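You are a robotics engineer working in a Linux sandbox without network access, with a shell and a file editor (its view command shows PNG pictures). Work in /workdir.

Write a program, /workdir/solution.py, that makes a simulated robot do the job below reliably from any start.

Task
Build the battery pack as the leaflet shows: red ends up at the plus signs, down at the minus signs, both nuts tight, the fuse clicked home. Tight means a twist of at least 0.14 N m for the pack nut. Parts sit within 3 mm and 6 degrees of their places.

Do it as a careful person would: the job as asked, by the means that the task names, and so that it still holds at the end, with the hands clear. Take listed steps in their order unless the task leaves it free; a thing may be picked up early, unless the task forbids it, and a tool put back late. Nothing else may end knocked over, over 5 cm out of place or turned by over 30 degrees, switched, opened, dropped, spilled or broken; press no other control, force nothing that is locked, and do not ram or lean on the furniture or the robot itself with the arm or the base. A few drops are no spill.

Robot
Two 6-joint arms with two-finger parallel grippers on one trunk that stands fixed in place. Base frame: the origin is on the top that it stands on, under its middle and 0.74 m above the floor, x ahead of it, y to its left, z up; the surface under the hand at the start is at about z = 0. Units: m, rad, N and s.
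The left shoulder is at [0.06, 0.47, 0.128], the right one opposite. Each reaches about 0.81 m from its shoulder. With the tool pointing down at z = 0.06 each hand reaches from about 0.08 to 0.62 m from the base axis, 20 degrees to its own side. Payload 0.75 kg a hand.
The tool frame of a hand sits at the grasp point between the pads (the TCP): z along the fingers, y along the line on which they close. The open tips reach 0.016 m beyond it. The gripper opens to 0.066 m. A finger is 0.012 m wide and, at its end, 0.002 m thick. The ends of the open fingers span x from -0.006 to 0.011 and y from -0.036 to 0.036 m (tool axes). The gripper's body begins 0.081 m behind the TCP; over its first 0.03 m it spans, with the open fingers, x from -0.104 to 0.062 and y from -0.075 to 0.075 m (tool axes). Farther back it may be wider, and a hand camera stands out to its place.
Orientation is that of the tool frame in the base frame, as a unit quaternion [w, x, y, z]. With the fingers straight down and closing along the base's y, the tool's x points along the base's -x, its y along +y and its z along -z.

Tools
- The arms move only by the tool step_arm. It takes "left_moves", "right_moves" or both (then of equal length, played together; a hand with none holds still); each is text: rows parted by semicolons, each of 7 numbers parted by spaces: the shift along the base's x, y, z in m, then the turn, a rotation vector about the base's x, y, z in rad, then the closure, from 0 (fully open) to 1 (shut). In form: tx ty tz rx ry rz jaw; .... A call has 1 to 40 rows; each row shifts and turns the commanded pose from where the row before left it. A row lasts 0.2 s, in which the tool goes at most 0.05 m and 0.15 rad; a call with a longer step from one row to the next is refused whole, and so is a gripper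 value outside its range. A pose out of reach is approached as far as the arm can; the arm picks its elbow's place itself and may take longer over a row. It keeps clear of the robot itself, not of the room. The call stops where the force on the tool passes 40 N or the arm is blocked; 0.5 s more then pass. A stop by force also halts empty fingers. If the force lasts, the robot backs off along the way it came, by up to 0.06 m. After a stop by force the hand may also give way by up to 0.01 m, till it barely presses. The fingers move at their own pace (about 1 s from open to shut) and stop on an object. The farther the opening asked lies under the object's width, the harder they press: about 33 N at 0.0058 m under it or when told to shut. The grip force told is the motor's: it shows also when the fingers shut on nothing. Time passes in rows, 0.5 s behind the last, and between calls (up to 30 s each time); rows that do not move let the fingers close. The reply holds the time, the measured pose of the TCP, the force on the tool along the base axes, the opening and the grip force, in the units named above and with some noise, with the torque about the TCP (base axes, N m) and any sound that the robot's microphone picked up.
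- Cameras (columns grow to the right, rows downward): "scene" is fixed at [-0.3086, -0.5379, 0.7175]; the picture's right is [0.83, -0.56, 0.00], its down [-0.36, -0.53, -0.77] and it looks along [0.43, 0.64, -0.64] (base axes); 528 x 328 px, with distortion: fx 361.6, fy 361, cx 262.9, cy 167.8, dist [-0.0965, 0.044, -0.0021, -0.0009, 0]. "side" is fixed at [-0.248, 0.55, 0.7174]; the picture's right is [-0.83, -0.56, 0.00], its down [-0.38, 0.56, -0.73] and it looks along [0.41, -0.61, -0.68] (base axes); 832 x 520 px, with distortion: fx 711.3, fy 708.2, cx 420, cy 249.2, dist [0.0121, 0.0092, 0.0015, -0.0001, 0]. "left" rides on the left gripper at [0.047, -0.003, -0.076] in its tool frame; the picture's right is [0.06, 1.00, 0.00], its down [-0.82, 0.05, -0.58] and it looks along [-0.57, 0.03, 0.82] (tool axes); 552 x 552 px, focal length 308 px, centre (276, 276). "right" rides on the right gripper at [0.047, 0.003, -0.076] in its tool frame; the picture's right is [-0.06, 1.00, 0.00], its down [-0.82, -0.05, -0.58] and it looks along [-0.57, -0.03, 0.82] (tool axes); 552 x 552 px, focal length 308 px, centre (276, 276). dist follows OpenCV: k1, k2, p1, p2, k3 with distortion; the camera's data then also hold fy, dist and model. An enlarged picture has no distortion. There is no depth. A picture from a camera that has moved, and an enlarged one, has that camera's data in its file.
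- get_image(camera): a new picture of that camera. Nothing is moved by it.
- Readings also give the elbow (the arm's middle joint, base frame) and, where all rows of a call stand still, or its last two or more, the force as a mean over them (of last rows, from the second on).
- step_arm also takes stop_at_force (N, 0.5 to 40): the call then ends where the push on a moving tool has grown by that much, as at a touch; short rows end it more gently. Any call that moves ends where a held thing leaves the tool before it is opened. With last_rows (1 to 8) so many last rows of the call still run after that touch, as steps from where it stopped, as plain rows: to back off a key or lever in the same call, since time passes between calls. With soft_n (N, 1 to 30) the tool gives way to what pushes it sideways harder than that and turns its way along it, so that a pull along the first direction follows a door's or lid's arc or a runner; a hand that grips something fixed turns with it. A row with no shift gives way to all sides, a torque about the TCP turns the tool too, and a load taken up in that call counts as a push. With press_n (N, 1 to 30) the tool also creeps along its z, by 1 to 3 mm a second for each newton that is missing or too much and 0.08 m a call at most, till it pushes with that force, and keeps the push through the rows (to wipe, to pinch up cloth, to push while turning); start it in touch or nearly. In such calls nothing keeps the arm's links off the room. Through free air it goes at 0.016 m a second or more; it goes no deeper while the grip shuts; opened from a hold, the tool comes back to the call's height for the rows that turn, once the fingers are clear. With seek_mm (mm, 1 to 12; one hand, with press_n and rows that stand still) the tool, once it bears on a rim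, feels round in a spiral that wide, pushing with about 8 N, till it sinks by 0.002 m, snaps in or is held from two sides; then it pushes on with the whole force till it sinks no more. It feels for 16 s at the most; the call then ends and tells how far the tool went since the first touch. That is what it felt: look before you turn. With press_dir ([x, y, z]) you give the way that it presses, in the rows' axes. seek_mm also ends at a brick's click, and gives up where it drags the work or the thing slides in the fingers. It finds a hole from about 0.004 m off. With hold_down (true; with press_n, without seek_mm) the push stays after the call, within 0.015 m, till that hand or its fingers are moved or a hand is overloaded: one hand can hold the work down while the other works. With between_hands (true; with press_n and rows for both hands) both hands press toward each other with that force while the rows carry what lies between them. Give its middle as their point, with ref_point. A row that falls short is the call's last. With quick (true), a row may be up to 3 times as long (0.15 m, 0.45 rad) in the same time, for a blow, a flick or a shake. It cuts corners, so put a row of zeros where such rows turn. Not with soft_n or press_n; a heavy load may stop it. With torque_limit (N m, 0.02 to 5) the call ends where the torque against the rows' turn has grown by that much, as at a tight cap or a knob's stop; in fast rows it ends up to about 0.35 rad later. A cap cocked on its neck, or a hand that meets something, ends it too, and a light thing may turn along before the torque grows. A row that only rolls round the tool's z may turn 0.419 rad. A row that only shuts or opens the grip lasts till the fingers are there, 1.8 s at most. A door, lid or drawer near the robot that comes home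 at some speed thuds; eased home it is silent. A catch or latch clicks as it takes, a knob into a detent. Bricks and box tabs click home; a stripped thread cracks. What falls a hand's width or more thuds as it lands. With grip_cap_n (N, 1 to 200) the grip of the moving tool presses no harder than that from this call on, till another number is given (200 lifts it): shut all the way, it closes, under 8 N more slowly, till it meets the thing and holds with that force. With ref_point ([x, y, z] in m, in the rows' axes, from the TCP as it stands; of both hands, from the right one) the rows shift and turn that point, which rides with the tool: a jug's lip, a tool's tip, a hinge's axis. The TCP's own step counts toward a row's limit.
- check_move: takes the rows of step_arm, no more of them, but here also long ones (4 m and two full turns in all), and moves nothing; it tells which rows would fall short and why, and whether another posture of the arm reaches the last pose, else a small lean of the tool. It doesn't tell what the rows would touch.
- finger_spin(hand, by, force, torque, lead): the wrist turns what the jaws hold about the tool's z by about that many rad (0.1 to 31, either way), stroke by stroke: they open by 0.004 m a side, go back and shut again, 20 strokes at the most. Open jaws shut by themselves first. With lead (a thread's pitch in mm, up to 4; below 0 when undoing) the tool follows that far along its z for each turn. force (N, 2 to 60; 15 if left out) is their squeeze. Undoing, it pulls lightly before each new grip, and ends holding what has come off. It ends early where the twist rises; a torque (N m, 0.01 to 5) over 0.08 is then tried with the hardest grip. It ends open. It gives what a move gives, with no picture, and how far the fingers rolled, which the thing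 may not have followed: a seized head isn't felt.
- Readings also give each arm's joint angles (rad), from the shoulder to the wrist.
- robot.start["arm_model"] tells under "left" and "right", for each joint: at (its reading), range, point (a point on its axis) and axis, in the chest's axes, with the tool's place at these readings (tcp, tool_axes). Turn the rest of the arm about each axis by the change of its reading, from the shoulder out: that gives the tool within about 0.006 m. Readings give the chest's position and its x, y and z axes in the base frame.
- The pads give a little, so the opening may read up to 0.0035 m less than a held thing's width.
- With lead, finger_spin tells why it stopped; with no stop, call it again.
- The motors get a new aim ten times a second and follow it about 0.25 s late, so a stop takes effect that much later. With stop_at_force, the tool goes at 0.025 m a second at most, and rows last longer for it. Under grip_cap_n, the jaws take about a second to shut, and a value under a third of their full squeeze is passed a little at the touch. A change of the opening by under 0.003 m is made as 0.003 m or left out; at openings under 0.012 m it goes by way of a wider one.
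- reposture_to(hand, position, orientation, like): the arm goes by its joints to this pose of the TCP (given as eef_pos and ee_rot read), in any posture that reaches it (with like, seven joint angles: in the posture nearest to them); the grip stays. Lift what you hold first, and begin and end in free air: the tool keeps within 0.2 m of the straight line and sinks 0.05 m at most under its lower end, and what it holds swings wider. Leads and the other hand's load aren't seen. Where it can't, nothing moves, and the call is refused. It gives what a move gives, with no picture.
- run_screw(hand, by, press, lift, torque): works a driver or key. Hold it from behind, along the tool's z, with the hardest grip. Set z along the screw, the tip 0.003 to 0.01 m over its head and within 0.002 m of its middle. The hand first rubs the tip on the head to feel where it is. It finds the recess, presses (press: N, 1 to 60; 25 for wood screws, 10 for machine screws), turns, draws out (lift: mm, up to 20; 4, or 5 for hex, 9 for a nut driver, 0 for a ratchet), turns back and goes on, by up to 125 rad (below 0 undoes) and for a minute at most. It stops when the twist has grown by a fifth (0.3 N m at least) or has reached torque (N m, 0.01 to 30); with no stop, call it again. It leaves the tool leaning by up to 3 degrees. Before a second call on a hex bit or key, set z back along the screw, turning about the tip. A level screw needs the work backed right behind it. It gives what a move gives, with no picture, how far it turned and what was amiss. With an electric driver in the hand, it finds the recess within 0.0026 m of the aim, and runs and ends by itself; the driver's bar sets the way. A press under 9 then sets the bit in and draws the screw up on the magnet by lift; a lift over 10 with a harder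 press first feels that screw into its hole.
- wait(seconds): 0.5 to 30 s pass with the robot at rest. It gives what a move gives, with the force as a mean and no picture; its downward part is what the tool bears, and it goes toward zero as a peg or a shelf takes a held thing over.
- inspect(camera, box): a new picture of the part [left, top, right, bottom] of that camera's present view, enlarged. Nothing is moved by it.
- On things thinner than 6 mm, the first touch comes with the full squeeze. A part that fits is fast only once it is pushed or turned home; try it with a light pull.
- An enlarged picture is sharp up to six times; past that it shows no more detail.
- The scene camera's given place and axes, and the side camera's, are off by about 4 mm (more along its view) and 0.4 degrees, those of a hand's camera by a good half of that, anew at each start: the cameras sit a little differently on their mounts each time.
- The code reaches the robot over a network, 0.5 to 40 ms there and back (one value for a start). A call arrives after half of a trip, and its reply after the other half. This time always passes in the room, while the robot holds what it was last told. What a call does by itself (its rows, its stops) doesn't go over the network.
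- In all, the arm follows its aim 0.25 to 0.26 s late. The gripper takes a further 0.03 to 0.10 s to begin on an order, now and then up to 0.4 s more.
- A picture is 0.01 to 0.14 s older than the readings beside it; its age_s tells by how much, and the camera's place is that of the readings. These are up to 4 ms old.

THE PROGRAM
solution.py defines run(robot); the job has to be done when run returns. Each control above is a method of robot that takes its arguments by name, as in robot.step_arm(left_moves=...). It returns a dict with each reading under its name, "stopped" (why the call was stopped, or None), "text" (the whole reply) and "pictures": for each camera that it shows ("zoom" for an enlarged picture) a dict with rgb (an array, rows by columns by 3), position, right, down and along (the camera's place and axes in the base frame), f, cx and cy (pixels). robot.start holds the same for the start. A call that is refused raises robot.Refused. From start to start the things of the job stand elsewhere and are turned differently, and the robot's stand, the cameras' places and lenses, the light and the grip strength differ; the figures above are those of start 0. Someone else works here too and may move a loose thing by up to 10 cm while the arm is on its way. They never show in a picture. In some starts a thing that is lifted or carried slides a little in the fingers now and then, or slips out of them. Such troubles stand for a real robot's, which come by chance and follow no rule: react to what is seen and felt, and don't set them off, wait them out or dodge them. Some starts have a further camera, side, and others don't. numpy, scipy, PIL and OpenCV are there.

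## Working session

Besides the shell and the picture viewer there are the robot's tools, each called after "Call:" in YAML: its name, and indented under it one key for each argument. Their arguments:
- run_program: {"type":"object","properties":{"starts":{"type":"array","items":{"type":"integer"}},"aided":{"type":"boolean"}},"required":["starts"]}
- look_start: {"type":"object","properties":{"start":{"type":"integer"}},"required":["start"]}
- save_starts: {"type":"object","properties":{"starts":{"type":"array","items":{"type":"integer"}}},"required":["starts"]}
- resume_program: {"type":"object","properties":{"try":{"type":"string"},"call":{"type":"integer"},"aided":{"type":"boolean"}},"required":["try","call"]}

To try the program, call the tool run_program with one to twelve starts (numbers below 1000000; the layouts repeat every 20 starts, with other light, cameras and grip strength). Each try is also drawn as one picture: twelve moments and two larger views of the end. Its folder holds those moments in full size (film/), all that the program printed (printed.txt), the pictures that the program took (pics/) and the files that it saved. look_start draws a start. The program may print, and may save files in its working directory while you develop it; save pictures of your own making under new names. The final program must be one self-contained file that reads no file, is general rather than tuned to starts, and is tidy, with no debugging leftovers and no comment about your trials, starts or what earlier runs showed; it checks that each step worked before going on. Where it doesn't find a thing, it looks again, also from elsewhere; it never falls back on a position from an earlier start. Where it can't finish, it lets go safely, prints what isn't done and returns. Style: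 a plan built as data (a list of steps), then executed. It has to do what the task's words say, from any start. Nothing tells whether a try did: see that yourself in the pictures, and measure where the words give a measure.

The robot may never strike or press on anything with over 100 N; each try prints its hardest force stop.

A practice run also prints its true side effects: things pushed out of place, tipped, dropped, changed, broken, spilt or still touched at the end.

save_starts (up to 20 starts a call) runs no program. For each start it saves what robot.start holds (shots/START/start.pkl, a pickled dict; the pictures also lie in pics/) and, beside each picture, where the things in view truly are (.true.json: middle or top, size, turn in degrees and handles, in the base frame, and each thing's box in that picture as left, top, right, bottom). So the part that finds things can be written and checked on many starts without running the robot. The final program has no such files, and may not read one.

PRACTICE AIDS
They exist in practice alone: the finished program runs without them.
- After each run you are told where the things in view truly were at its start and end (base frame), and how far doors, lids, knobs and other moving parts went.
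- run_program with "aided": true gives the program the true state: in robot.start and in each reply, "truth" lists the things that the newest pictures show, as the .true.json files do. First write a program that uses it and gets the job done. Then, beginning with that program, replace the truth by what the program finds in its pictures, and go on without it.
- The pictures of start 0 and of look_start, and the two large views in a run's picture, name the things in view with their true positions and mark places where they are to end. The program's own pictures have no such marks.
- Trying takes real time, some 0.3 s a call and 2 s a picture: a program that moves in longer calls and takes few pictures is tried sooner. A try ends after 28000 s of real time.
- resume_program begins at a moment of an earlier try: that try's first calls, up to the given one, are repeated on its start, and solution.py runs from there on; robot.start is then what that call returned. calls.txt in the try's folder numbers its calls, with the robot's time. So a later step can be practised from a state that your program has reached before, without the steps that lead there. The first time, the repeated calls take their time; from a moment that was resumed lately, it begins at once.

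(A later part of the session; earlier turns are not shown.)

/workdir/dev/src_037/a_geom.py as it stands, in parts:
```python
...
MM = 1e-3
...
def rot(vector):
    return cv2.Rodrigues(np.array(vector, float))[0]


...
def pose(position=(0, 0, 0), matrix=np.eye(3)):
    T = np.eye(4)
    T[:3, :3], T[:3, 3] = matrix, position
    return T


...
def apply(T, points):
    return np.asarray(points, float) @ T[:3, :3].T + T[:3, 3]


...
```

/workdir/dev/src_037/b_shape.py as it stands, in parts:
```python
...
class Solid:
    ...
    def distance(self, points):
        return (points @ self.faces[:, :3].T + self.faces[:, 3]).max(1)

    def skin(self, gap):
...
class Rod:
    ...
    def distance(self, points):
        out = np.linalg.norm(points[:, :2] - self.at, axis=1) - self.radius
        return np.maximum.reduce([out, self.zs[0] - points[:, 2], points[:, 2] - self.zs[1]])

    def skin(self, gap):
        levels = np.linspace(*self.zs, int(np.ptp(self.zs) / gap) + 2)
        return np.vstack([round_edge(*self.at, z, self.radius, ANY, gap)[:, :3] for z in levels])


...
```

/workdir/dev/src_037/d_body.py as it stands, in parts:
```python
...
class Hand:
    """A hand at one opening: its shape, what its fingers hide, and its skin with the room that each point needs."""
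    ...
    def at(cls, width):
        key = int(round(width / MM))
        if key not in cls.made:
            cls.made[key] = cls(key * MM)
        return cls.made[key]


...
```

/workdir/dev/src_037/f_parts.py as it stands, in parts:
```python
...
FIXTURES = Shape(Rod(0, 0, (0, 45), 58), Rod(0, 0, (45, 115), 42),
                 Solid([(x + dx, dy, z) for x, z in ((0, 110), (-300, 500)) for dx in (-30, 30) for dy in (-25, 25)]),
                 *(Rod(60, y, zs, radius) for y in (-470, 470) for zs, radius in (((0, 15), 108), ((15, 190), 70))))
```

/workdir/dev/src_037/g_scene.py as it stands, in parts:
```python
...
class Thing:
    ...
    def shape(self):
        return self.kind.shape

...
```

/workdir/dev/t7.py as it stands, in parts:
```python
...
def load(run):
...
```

```bash
cd /workdir/dev; cat > t98.py <<'EOF'
from dv import *
L=pickle.load(open('/workdir/runs/039_start2/log.pkl','rb'))
for k in (385,386,387):
    c=L['calls'][k]; r=c['reply']; print(k+1,c['name'],r['left_eef_pos'],r['left_ee_rot'],r['left_joint angles'],r['left_force'],r['left_elbow'],r['right_eef_pos'])
rows=np.array([x.split() for x in L['calls'][387]['args']['left_moves'].split(';')],float); r=L['calls'][386]['reply']
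w,x,y,z=r['left_ee_rot']; T=pose(r['left_eef_pos'],Rotation.from_quat([x,y,z,w]).as_matrix())
for i,row in enumerate(rows):
    T=pose(T[:3,3]+row[:3],rot(row[3:6])@T[:3,:3]); H=Hand.at(0.017); P=apply(T,H.skin); d=FIXTURES.distance(P); j=d.argmin()
    print(i+1,T[:3,3]/MM,T[:3,0],T[:3,2],(d.min()/MM).round(),H.skin[j]/MM,P[j]/MM)
print(L['calls'][387]['reply']['text'][:400])
EOF
python t98.py | cut -c1-200; ls ../runs/039_start2/film | head -20
```

```text
386 step_arm [-0.1115, 0.1626, 0.019] [-0.006, 0.765, 0.643, 0.01] [2.079, 0.22, 0.0, 2.032, 0.005, 0.913, 0.33] [1.8, 1.8, 3.0] [-0.0, 0.3619, 0.408] [-0.0082, -0.2212, 0.2506]
387 step_arm [-0.1121, 0.162, 0.0479] [-0.006, 0.765, 0.643, 0.01] [2.077, 0.166, 0.0, 1.995, 0.007, 1.007, 0.33] [-0.6, 0.2, -5.9] [0.008, 0.376, 0.4139] [-0.0082, -0.2212, 0.2507]
388 step_arm [-0.0681, 0.1119, 0.2901] [0.023, 0.763, 0.644, -0.05] [1.908, 0.019, 0.0, 1.344, 0.01, 1.67, 0.169] [7.7, 21.7, -6.4] [0.0381, 0.4079, 0.427] [-0.0079, -0.2213, 0.2509]
1 [-112.4  162.3   64.6] [0.17 0.98 0.02] [ 0.01  0.02 -1.  ] 23.0 [-108.   24. -150.] [-108.29   48.23  211.95]
2 [-111.7  163.8   99.7] [0.17 0.98 0.03] [ 0.01  0.02 -1.  ] 25.0 [-108.   24. -150.] [-107.71   49.59  246.94]
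3 [-110.9  165.4  134.8] [0.18 0.98 0.03] [ 0.    0.03 -1.  ] 26.0 [-108.   24. -150.] [-107.06   51.09  281.97]
4 [-110.2  167.   169.9] [0.18 0.98 0.03] [ 0.    0.03 -1.  ] 28.0 [-108.   24. -150.] [-106.52   52.63  317.02]
5 [-109.4  168.5  205. ] [0.18 0.98 0.03] [ 0.    0.03 -1.  ] 30.0 [-108.     18.67 -134.67] [-111.1    55.45  336.77]
6 [-108.5  170.1  240.1] [0.18 0.98 0.03] [ 0.    0.03 -1.  ] 32.0 [-108.   24.  -81.] [-104.92   57.47  318.23]
7 [-109.7  166.5  263.1] [0.18 0.98 0.06] [ 0.02  0.05 -1.  ] 29.0 [-108.      8.    -88.67] [-123.68   54.2   345.45]
8 [-109.5  166.8  280.7] [0.18 0.98 0.06] [ 0.02  0.05 -1.  ] 30.0 [-108.    8.  -81.] [-123.39   54.93  355.41]
9 [-109.5  166.9  287.7] [0.18 0.98 0.06] [ 0.02  0.05 -1.  ] 32.0 [-108.     -2.67  -88.67] [-134.1    56.6   369.92]
10 [-97.5 154.2 282.5] [0.15 0.99 0.04] [ 0.02  0.04 -1.  ] 23.0 [-108.  -24.  -81.] [-138.27   47.96  359.  ]
11 [-73.2 130.8 280.4] [ 0.07  1.   -0.01] [-0.   -0.01 -1.  ] 47.0 [-108.  -24.  -81.] [-105.19   25.76  362.53]
12 [-46.7 109.7 278.7] [ 0.01  1.   -0.06] [-0.01 -0.06 -1.  ] 50.0 [-40. -75. -81.] [-121.23   74.96  362.51]
13 [-18.2  91.3 277.5] [-0.06  0.99 -0.11] [-0.01 -0.11 -0.99] 54.0 [-11.86 -22.14  -9.71] [-39.47  79.21 288.75]
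14 [ 11.8  75.5 276.8] [-0.13  0.98 -0.15] [-0.   -0.15 -0.99] 67.0 [  9. -11.  16.] [ -0.27  80.46 259.84]
15 [ 43.2  62.5 276.6] [-0.19  0.96 -0.2 ] [ 0.01 -0.2  -0.98] 91.0 [ 40. -75. -81.] [-39.17 102.86 349.9 ]
16 [ 75.6  52.3 276.7] [-0.25  0.94 -0.24] [ 0.03 -0.24 -0.97] 113.0 [ 40. -75. -81.] [ -9.78  90.58 347.63]
17 [108.8  45.  277.2] [-0.3   0.91 -0.28] [ 0.06 -0.28 -0.96] 136.0 [ 40. -75. -81.] [ 20.35  80.88 345.58]
18 [142.5  40.5 278. ] [-0.35  0.88 -0.33] [ 0.09 -0.31 -0.94] 145.0 [ 9. 11. 16.] [151.05  47.37 259.63]
19 [176.5  38.8 279.2] [-0.4   0.84 -0.37] [ 0.13 -0.34 -0.93] 146.0 [ 9.   8.5 16. ] [182.7   44.41 260.78]
20 [210.5  39.9 280.6] [-0.44  0.8  -0.41] [ 0.17 -0.37 -0.91] 157.0 [ 11.14 -13.81   5.29] [194.32  40.37 271.61]
21 [227.5  41.5 281.5] [-0.46  0.78 -0.43] [ 0.19 -0.38 -0.9 ] 166.0 [ 13.29 -19.37  -5.43] [203.56  44.34 281.25]
22 [234.2  42.3 281.8] [-0.46  0.77 -0.43] [ 0.2  -0.39 -0.9 ] 170.0 [ 14.14 -22.14  -9.71] [206.59  45.77 284.97]
23 [231.5  47.4 280.9] [-0.46  0.75 -0.46] [ 0.21 -0.42 -0.88] 169.0 [ 14.14 -22.14  -9.71] [203.84  50.86 283.67]
24 [232.2  46.1 245.3] [-0.46  0.75 -0.46] [ 0.21 -0.42 -0.88] 154.0 [ 19.38 -33.34 -35.  ] [187.13  58.26 268.39]
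25 [233.1  43.9 219.1] [-0.47  0.76 -0.45] [ 0.21 -0.4  -0.89] 144.0 [ 23.   -41.75 -54.12] [175.3   61.74 258.38]
26 [234.   41.7 193. ] [-0.47  0.77 -0.43] [ 0.2  -0.38 -0.9 ] 135.0 [ 40.   -56.25 -81.  ] [150.57  74.79 250.18]
27 [234.3  41.7 157.4] [-0.47  0.77 -0.43] [ 0.2  -0.38 -0.9 ] 108.0 [ 40. -75. -81.] [134.7   65.02 215.04]
28 [234.4  41.7 139.7] [-0.47  0.77 -0.43] [ 0.2  -0.38 -0.9 ] 107.0 [ 40. -75. -94.] [132.13  69.91 209.03]
29 [234.5  41.8 132.6] [-0.47  0.77 -0.43] [ 0.2  -0.38 -0.9 ] 108.0 [ 40. -75. -94.] [132.21  69.98 201.91]
30 [234.5  41.8 132.6] [-0.47  0.77 -0.43] [ 0.2  -0.38 -0.9 ] 108.0 [ 40. -75. -94.] [132.21  69.98 201.91]
31 [234.5  41.8 132.6] [-0.47  0.77 -0.43] [ 0.2  -0.38 -0.9 ] 108.0 [ 40. -75. -94.] [132.21  69.98 201.91]
time: 747.8
left_eef_pos: [-0.0681, 0.1119, 0.2901]
left_ee_rot: [0.023, 0.763, 0.644, -0.05]
left_force: [7.7, 21.7, -6.4]
left_torque: [-2.77, 0.86, -0.01]
left_gripper_width: 0.017
left_grasp_force: 32.7
left_joint angles: [1.908, 0.019, 0.0, 1.344, 0.01, 1.67, 0.169]
left_elbow: [0.0381, 0.4079, 0.427]
right_eef_pos: [-0.0079, -0.2213, 0.2509]
right_ee_rot: [-0.01, 0.972, -0.232, -0.021]
right
00_0s.png
01_56s.png
02_131s.png
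03_206s.png
04_457s.png
05_731s.png
06_1016s.png
07_1255s.png
08_1715s.png
09_2107s.png
10_2727s.png
11_2914s.png
```

```bash
cd /workdir/dev; cat > t99.py <<'EOF'
from dv import *
import json
out=[]
for cam in ('scene','side'):
    j=json.load(open(f'/workdir/start0/pics/000_{cam}.json')); im=cv2.imread(f'/workdir/start0/pics/000_{cam}.png'); print({k:j[k] for k in j if k!='rgb'})
    R=np.array([j['right'],j['down'],j['along']]); K=np.array([[j['f'],0,j['cx']],[0,j.get('fy',j['f']),j['cy']],[0,0,1]])
    def pr(P): return cv2.projectPoints((np.array(P,float)-j['position'])@R.T,np.zeros(3),np.zeros(3),K,np.array(j.get('dist',[0]*5),float))[0][:,0]
    k=800/im.shape[1]; im=cv2.resize(im,None,fx=k,fy=k)
    for t in np.linspace(0,1,21):
        p=pr([(-0.3*t,0,0.11+0.39*t)])[0]*k; cv2.circle(im,tuple(p.astype(int)),3,(0,255,255),-1)
    p=pr([(-0.12,0.03,0.45)])[0]*k; cv2.circle(im,tuple(p.astype(int)),5,(255,0,255),-1)
    out.append(im[:495])
cv2.imwrite('t.png',np.hstack(out))
EOF
python t99.py
```

```text
{'position': [-0.3086, -0.5379, 0.7175], 'right': [0.8258, -0.564, 0.0], 'down': [-0.3604, -0.5276, -0.7692], 'along': [0.4339, 0.6352, -0.639], 'f': 361.6, 'cx': 262.9, 'cy': 167.8, 'fy': 361.0, 'dist': [-0.0965, 0.044, -0.0021, -0.0009, 0], 'model': 'radial', 'age_s': 0.026}
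{'position': [-0.248, 0.55, 0.7174], 'right': [-0.8271, -0.5621, 0.0], 'down': [-0.3823, 0.5625, -0.7331], 'along': [0.4121, -0.6064, -0.6801], 'f': 711.3, 'cx': 420.0, 'cy': 249.2, 'fy': 708.2, 'dist': [0.0121, 0.0092, 0.0015, -0.0001, 0], 'model': 'radial', 'age_s': 0.038}
```

View /workdir/dev/t.png

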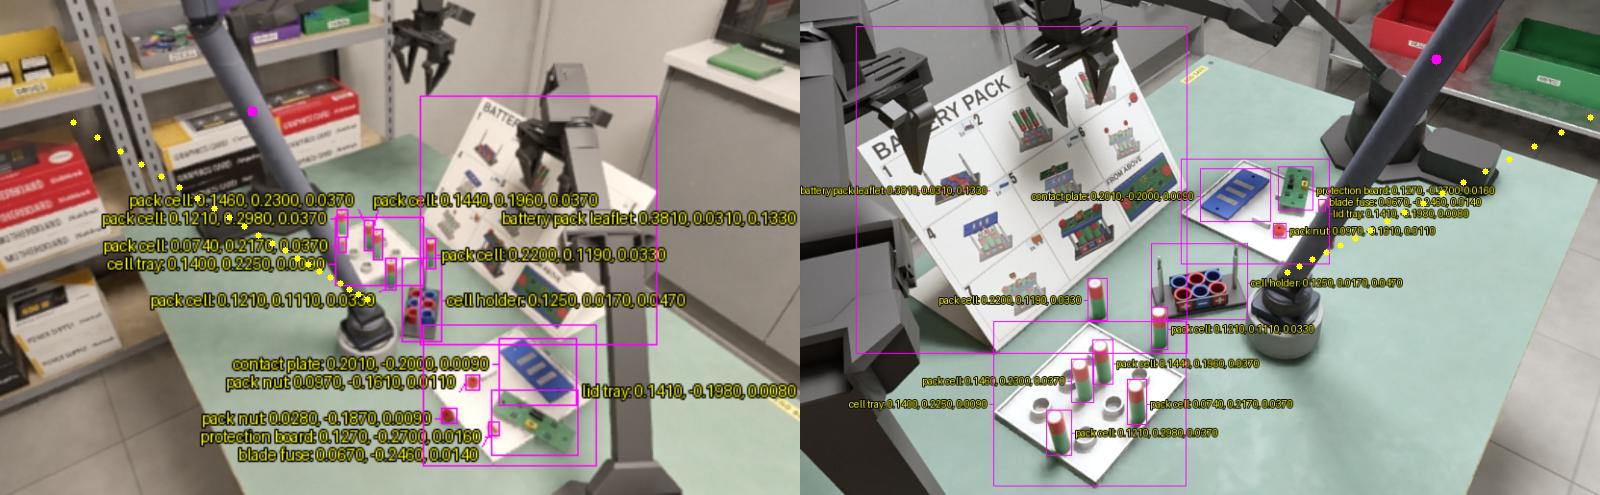

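```bash
cd /workdir/dev; ls; wc -l src/*; cp -r src src_039
```

```text
board_obs.pkl
build.py
calls.py
dv.py
e1.py
e10.py
e11.py
e12.py
e13.py
e14.py
e15.py
e16.py
e17.py
e2.py
e20.py
e21.py
e22.py
e23.py
e24.py
e25.py
e3.py
e30.py
e4.py
e5.py
e6.py
e7.py
e8.py
e9.py
ed.py
final_036.py
final_037.py
grav.txt
hold_obs.pkl
hook.py
kin.py
lag.pkl
lags33.pkl
lib0.py
lib1.py
m_scene0.jpg
m_scene1.jpg
m_side0.jpg
m_side1.jpg
mont.py
nuts.pkl
p1.py
p2.py
p3.py
p4.py
p5.py
p6.py
p7.py
r1.pkl
r34.pkl
r4.pkl
r7.pkl
rel.py
show.py
sp.pkl
src
src_027
src_030
src_033
src_035
src_036
src_037
src_v1
st.py
t.png
t1.py
t10.py
t11.py
t12.py
t13.py
t14.py
t15.py
t16.py
t17.py
t18.py
t19.py
t2.png
t2.py
t20.py
t21.py
t22.py
t23.py
t24.py
t25.py
t26.py
t27.py
t28.py
t3.png
t3.py
t30.py
t31.py
t32.py
t33.py
t34.py
t35.py
t36.py
t37.py
t38.py
t4.py
t40.py
t41.py
t42.py
t43.py
t44.py
t45.py
t46.py
t47.py
t48.py
t49.py
t5.py
t50.py
t51.py
t52.py
t53.py
t54.py
t55.py
t56.py
t57.py
t58.py
t59.py
t6.py
t60.py
t61.py
t62.py
t63.py
t64.py
t65.py
t66.py
t67.py
t68.py
t69.py
t7.py
t70.py
t71.py
t72.py
t73.py
t74.py
t75.py
t76.py
t77.py
t78.py
t79.py
t8.py
t80.py
t81.py
t82.py
t83.py
t84.py
t85.py
t86.py
t87.py
t88.py
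t89.py
t9.py
t90.py
t91.py
t92.py
t93.py
t94.py
t95.py
t96.py
t97.py
t98.py
t99.py
tile.py
tr.py
tri.py
v.py
x_a.py
x_b.py
x_drop.py
x_isin.py
x_nut.py
x_recheck.py
x_slip.py
x_slip2.py
x_step.py
   108 src/a_geom.py
   226 src/b_shape.py
   169 src/c_fit.py
   126 src/d_body.py
   355 src/e_arm.py
   186 src/f_parts.py
   237 src/g_scene.py
   249 src/h_work.py
   431 src/i_hands.py
   296 src/j_job.py
  2383 total
```

```bash
cd /workdir/dev; cat src/d_body.py; cat t99.py
```

```text
# ---------------------------------------------------------------- the robot's body

JOINTS = [0, 1, 3, 4, 5, 6]
LOWEST = np.array([-3.0, -1.75, 0.1, -2.88, 0.33, -2.88])
HIGHEST = np.array([3.0, 1.16, 3.04, 2.88, 2.05, 2.88])
UPPER_ARM, FOREARM, HAND = np.array([0.05955, 0, 0.3]), 0.3, 0.1997
TRUNK_FOOT, TRUNK_WAY = np.array([0, 0, 0.11]), unit(np.array([-0.3, 0, 0.39]))
OPENING = 0.066
TIP = 0.016
PAD_MIDDLE = 0.0034
STAND_OFF = 0.04
MOUNTS = {"left": nudge([0.047, -0.003, -0.076, -0.49044, -0.46129, 1.45982]),
          "right": nudge([0.047, 0.003, -0.076, -0.46907, -0.49763, 1.57467])}


def about_y(angle):
    c, s = np.cos(angle), np.sin(angle)
    return np.array([[c, 0, s], [0, 1, 0], [-s, 0, c]])


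def about_z(angle):
    c, s = np.cos(angle), np.sin(angle)
    return np.array([[c, -s, 0], [s, c, 0], [0, 0, 1]])


class Chain:
    """Kinematics of one arm: waist, shoulder, elbow, forearm roll, wrist pitch, wrist roll."""

    def __init__(self, side):
        self.sign = 1 if side == "left" else -1
        self.shoulder = np.array([0.06, 0.47 * self.sign, 0.128])

    def frames(self, q):
        """The tool's pose, and a point on each joint's axis with that axis."""
        upper = about_z(-self.sign * q[0]) @ about_y(q[1])
        fore = upper @ about_y(q[2])
        hand = fore @ about_z(-self.sign * q[3]) @ about_y(q[4])
        elbow = self.shoulder + upper @ UPPER_ARM
        wrist = elbow + FOREARM * fore[:, 2]
        points = np.array([self.shoulder, self.shoulder, elbow, wrist, wrist, wrist])
        axes = np.array([-self.sign * EZ, upper[:, 1], upper[:, 1], -self.sign * fore[:, 2], hand[:, 1],
                         -self.sign * hand[:, 2]])
        return pose(wrist + HAND * hand[:, 2], hand @ about_z(-self.sign * q[5])), points, axes

    def tool(self, q):
        return self.frames(q)[0]

    def jacobian(self, q, point=(0, 0, 0)):
        T, points, axes = self.frames(q)
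        return np.vstack([np.cross(axes, apply(T, point) - points).T, axes.T])

    def solve(self, T):
        """The joint angles for this pose, with the elbow up and the wrist bent forward, or None."""
        wrist = T[:3, 3] - HAND * T[:3, 2] - self.shoulder
        upper, bend = norm(UPPER_ARM), np.arctan2(UPPER_ARM[0], UPPER_ARM[2])
        cosine = (wrist @ wrist - upper ** 2 - FOREARM ** 2) / (2 * upper * FOREARM)
        if abs(cosine) > 0.96:
            return None
        heading, fold = np.arctan2(wrist[1], wrist[0]), np.arccos(cosine)
        lift = np.arctan2(norm(wrist[:2]), wrist[2]) - np.arctan2(FOREARM * np.sin(fold), upper + FOREARM * cosine)
        rest = (about_z(heading) @ about_y(lift + fold)).T @ T[:3, :3]
        first, pitch = np.arctan2(rest[1, 2], rest[0, 2]), np.arccos(np.clip(rest[2, 2], -1, 1))
        last = yaw_of((about_z(first) @ about_y(pitch)).T @ rest)
        q = np.array([-self.sign * heading, lift - bend, fold + bend, -self.sign * first, pitch, -self.sign * last])
        return q if np.all((q > LOWEST) & (q < HIGHEST)) and (wrist[0] > 0.08 or self.clears_trunk(q)) else None

    def clears_trunk(self, q):
        """Tells if the forearm keeps its distance from the robot's own leaning trunk."""
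        forearm = np.linspace(*self.frames(q)[1][2:4], 12)
        return np.linalg.norm(np.cross(forearm - TRUNK_FOOT, TRUNK_WAY), axis=1).min() > 0.115

    def gravity(self, q):
        """A rough measure of the weight's torque on each joint (N m)."""
        T, points, axes = self.frames(q)
        masses = ((0.7, (points[1] + points[2]) / 2, 2), (0.7, (points[2] + points[3]) / 2, 3),
                  (0.7, apply(T, (0, 0, -0.12)), 6))
        return sum(np.sum(np.cross(at - points, -9.81 * mass * EZ) * axes, axis=1) * (np.arange(6) < carriers)
                   for mass, at, carriers in masses)

    def strain(self, q):
        """How awkward a posture is: it grows near the ends of the joints' ranges and of the arm's reach."""
        spare = np.minimum(q - LOWEST, HIGHEST - q)
        return float(np.sum(np.clip(1 - spare / 0.3, 0, 1) ** 2) + np.clip((1.2 - q[2]) / 0.5, 0, 2) ** 2)


def finger_corners(width):
    """The corners of the three lengths of each finger (mm, tool frame)."""
    levels = ((16, -2, 9, 0, 2.5), (-14, -13.5, 15, 2.7, 15.5), (-38, -19, 20, 5.5, 28), (-81, -25, 28, 7, 42))
    rings = [[(x, y, z) for x in (x0, x1) for y in (y0, y1)] for z, x0, x1, y0, y1 in levels]
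    return [(np.array(a + b) + (0, width / MM / 2, 0)) * (1, side, 1)
            for side in (-1, 1) for a, b in zip(rings, rings[1:])]


PALM = [box((-40, 40), (-75, 75), (-120, -81)), box((-108, -40), (-24, 24), (-150, -81)),
        box((35, 65), (-15, 15), (-110, -68)), box((-40, 40), (-40, 40), (-230, -120))]


class Hand:
    """A hand at one opening: its shape, what its fingers hide, and its skin with the room that each point needs."""

    made = {}

    def __init__(self, width):
        fingers = [Solid(corners) for corners in finger_corners(width)]
        self.shape = Shape(*fingers, *PALM)
        self.cover = Shape(*(Solid(c + 1.2 * np.sign(c - c.mean(0))) for c in finger_corners(width)))
        self.skin = np.vstack([piece.skin(gap * MM) for piece, gap in zip(self.shape.solids, (2.5, 5, 8) * 2 + (10,) * 4)])
        self.room = np.clip(0.08 * (0.006 - self.skin[:, 2]), 0, 0.008)

    @classmethod
    def at(cls, width):
        key = int(round(width / MM))
        if key not in cls.made:
            cls.made[key] = cls(key * MM)
        return cls.made[key]


def finger_edges(width):
    """The edges of the finger ends that a hand's camera sees against whatever lies behind."""
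    rows = []
    for side in (-1, 1):
        near, far, back, outer, root = ((x * MM, side * (width / 2 + y * MM), z * MM) for x, y, z in (
            (8.4, 0, 16), (-1.5, 0, 16), (-12.7, 3.2, -14), (8.4, 2.06, 16), (14.4, 14.9, -14)))
        rows += [straight_edge(near, far, -EZ, DARK, 0.7 * MM), straight_edge(far, back, EX + side * EY, DARK, 1.5 * MM),
                 straight_edge(outer, root, -EX - EZ, DARK, 1.5 * MM)]
    return Shape(Mark(np.vstack(rows)))
from dv import *
import json
out=[]
for cam in ('scene','side'):
    j=json.load(open(f'/workdir/start0/pics/000_{cam}.json')); im=cv2.imread(f'/workdir/start0/pics/000_{cam}.png'); print({k:j[k] for k in j if k!='rgb'})
    R=np.array([j['right'],j['down'],j['along']]); K=np.array([[j['f'],0,j['cx']],[0,j.get('fy',j['f']),j['cy']],[0,0,1]])
    def pr(P): return cv2.projectPoints((np.array(P,float)-j['position'])@R.T,np.zeros(3),np.zeros(3),K,np.array(j.get('dist',[0]*5),float))[0][:,0]
    k=800/im.shape[1]; im=cv2.resize(im,None,fx=k,fy=k)
    for t in np.linspace(0,1,21):
        p=pr([(-0.3*t,0,0.11+0.39*t)])[0]*k; cv2.circle(im,tuple(p.astype(int)),3,(0,255,255),-1)
    p=pr([(-0.12,0.03,0.45)])[0]*k; cv2.circle(im,tuple(p.astype(int)),5,(255,0,255),-1)
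    out.append(im[:495])
cv2.imwrite('t.png',np.hstack(out))
```

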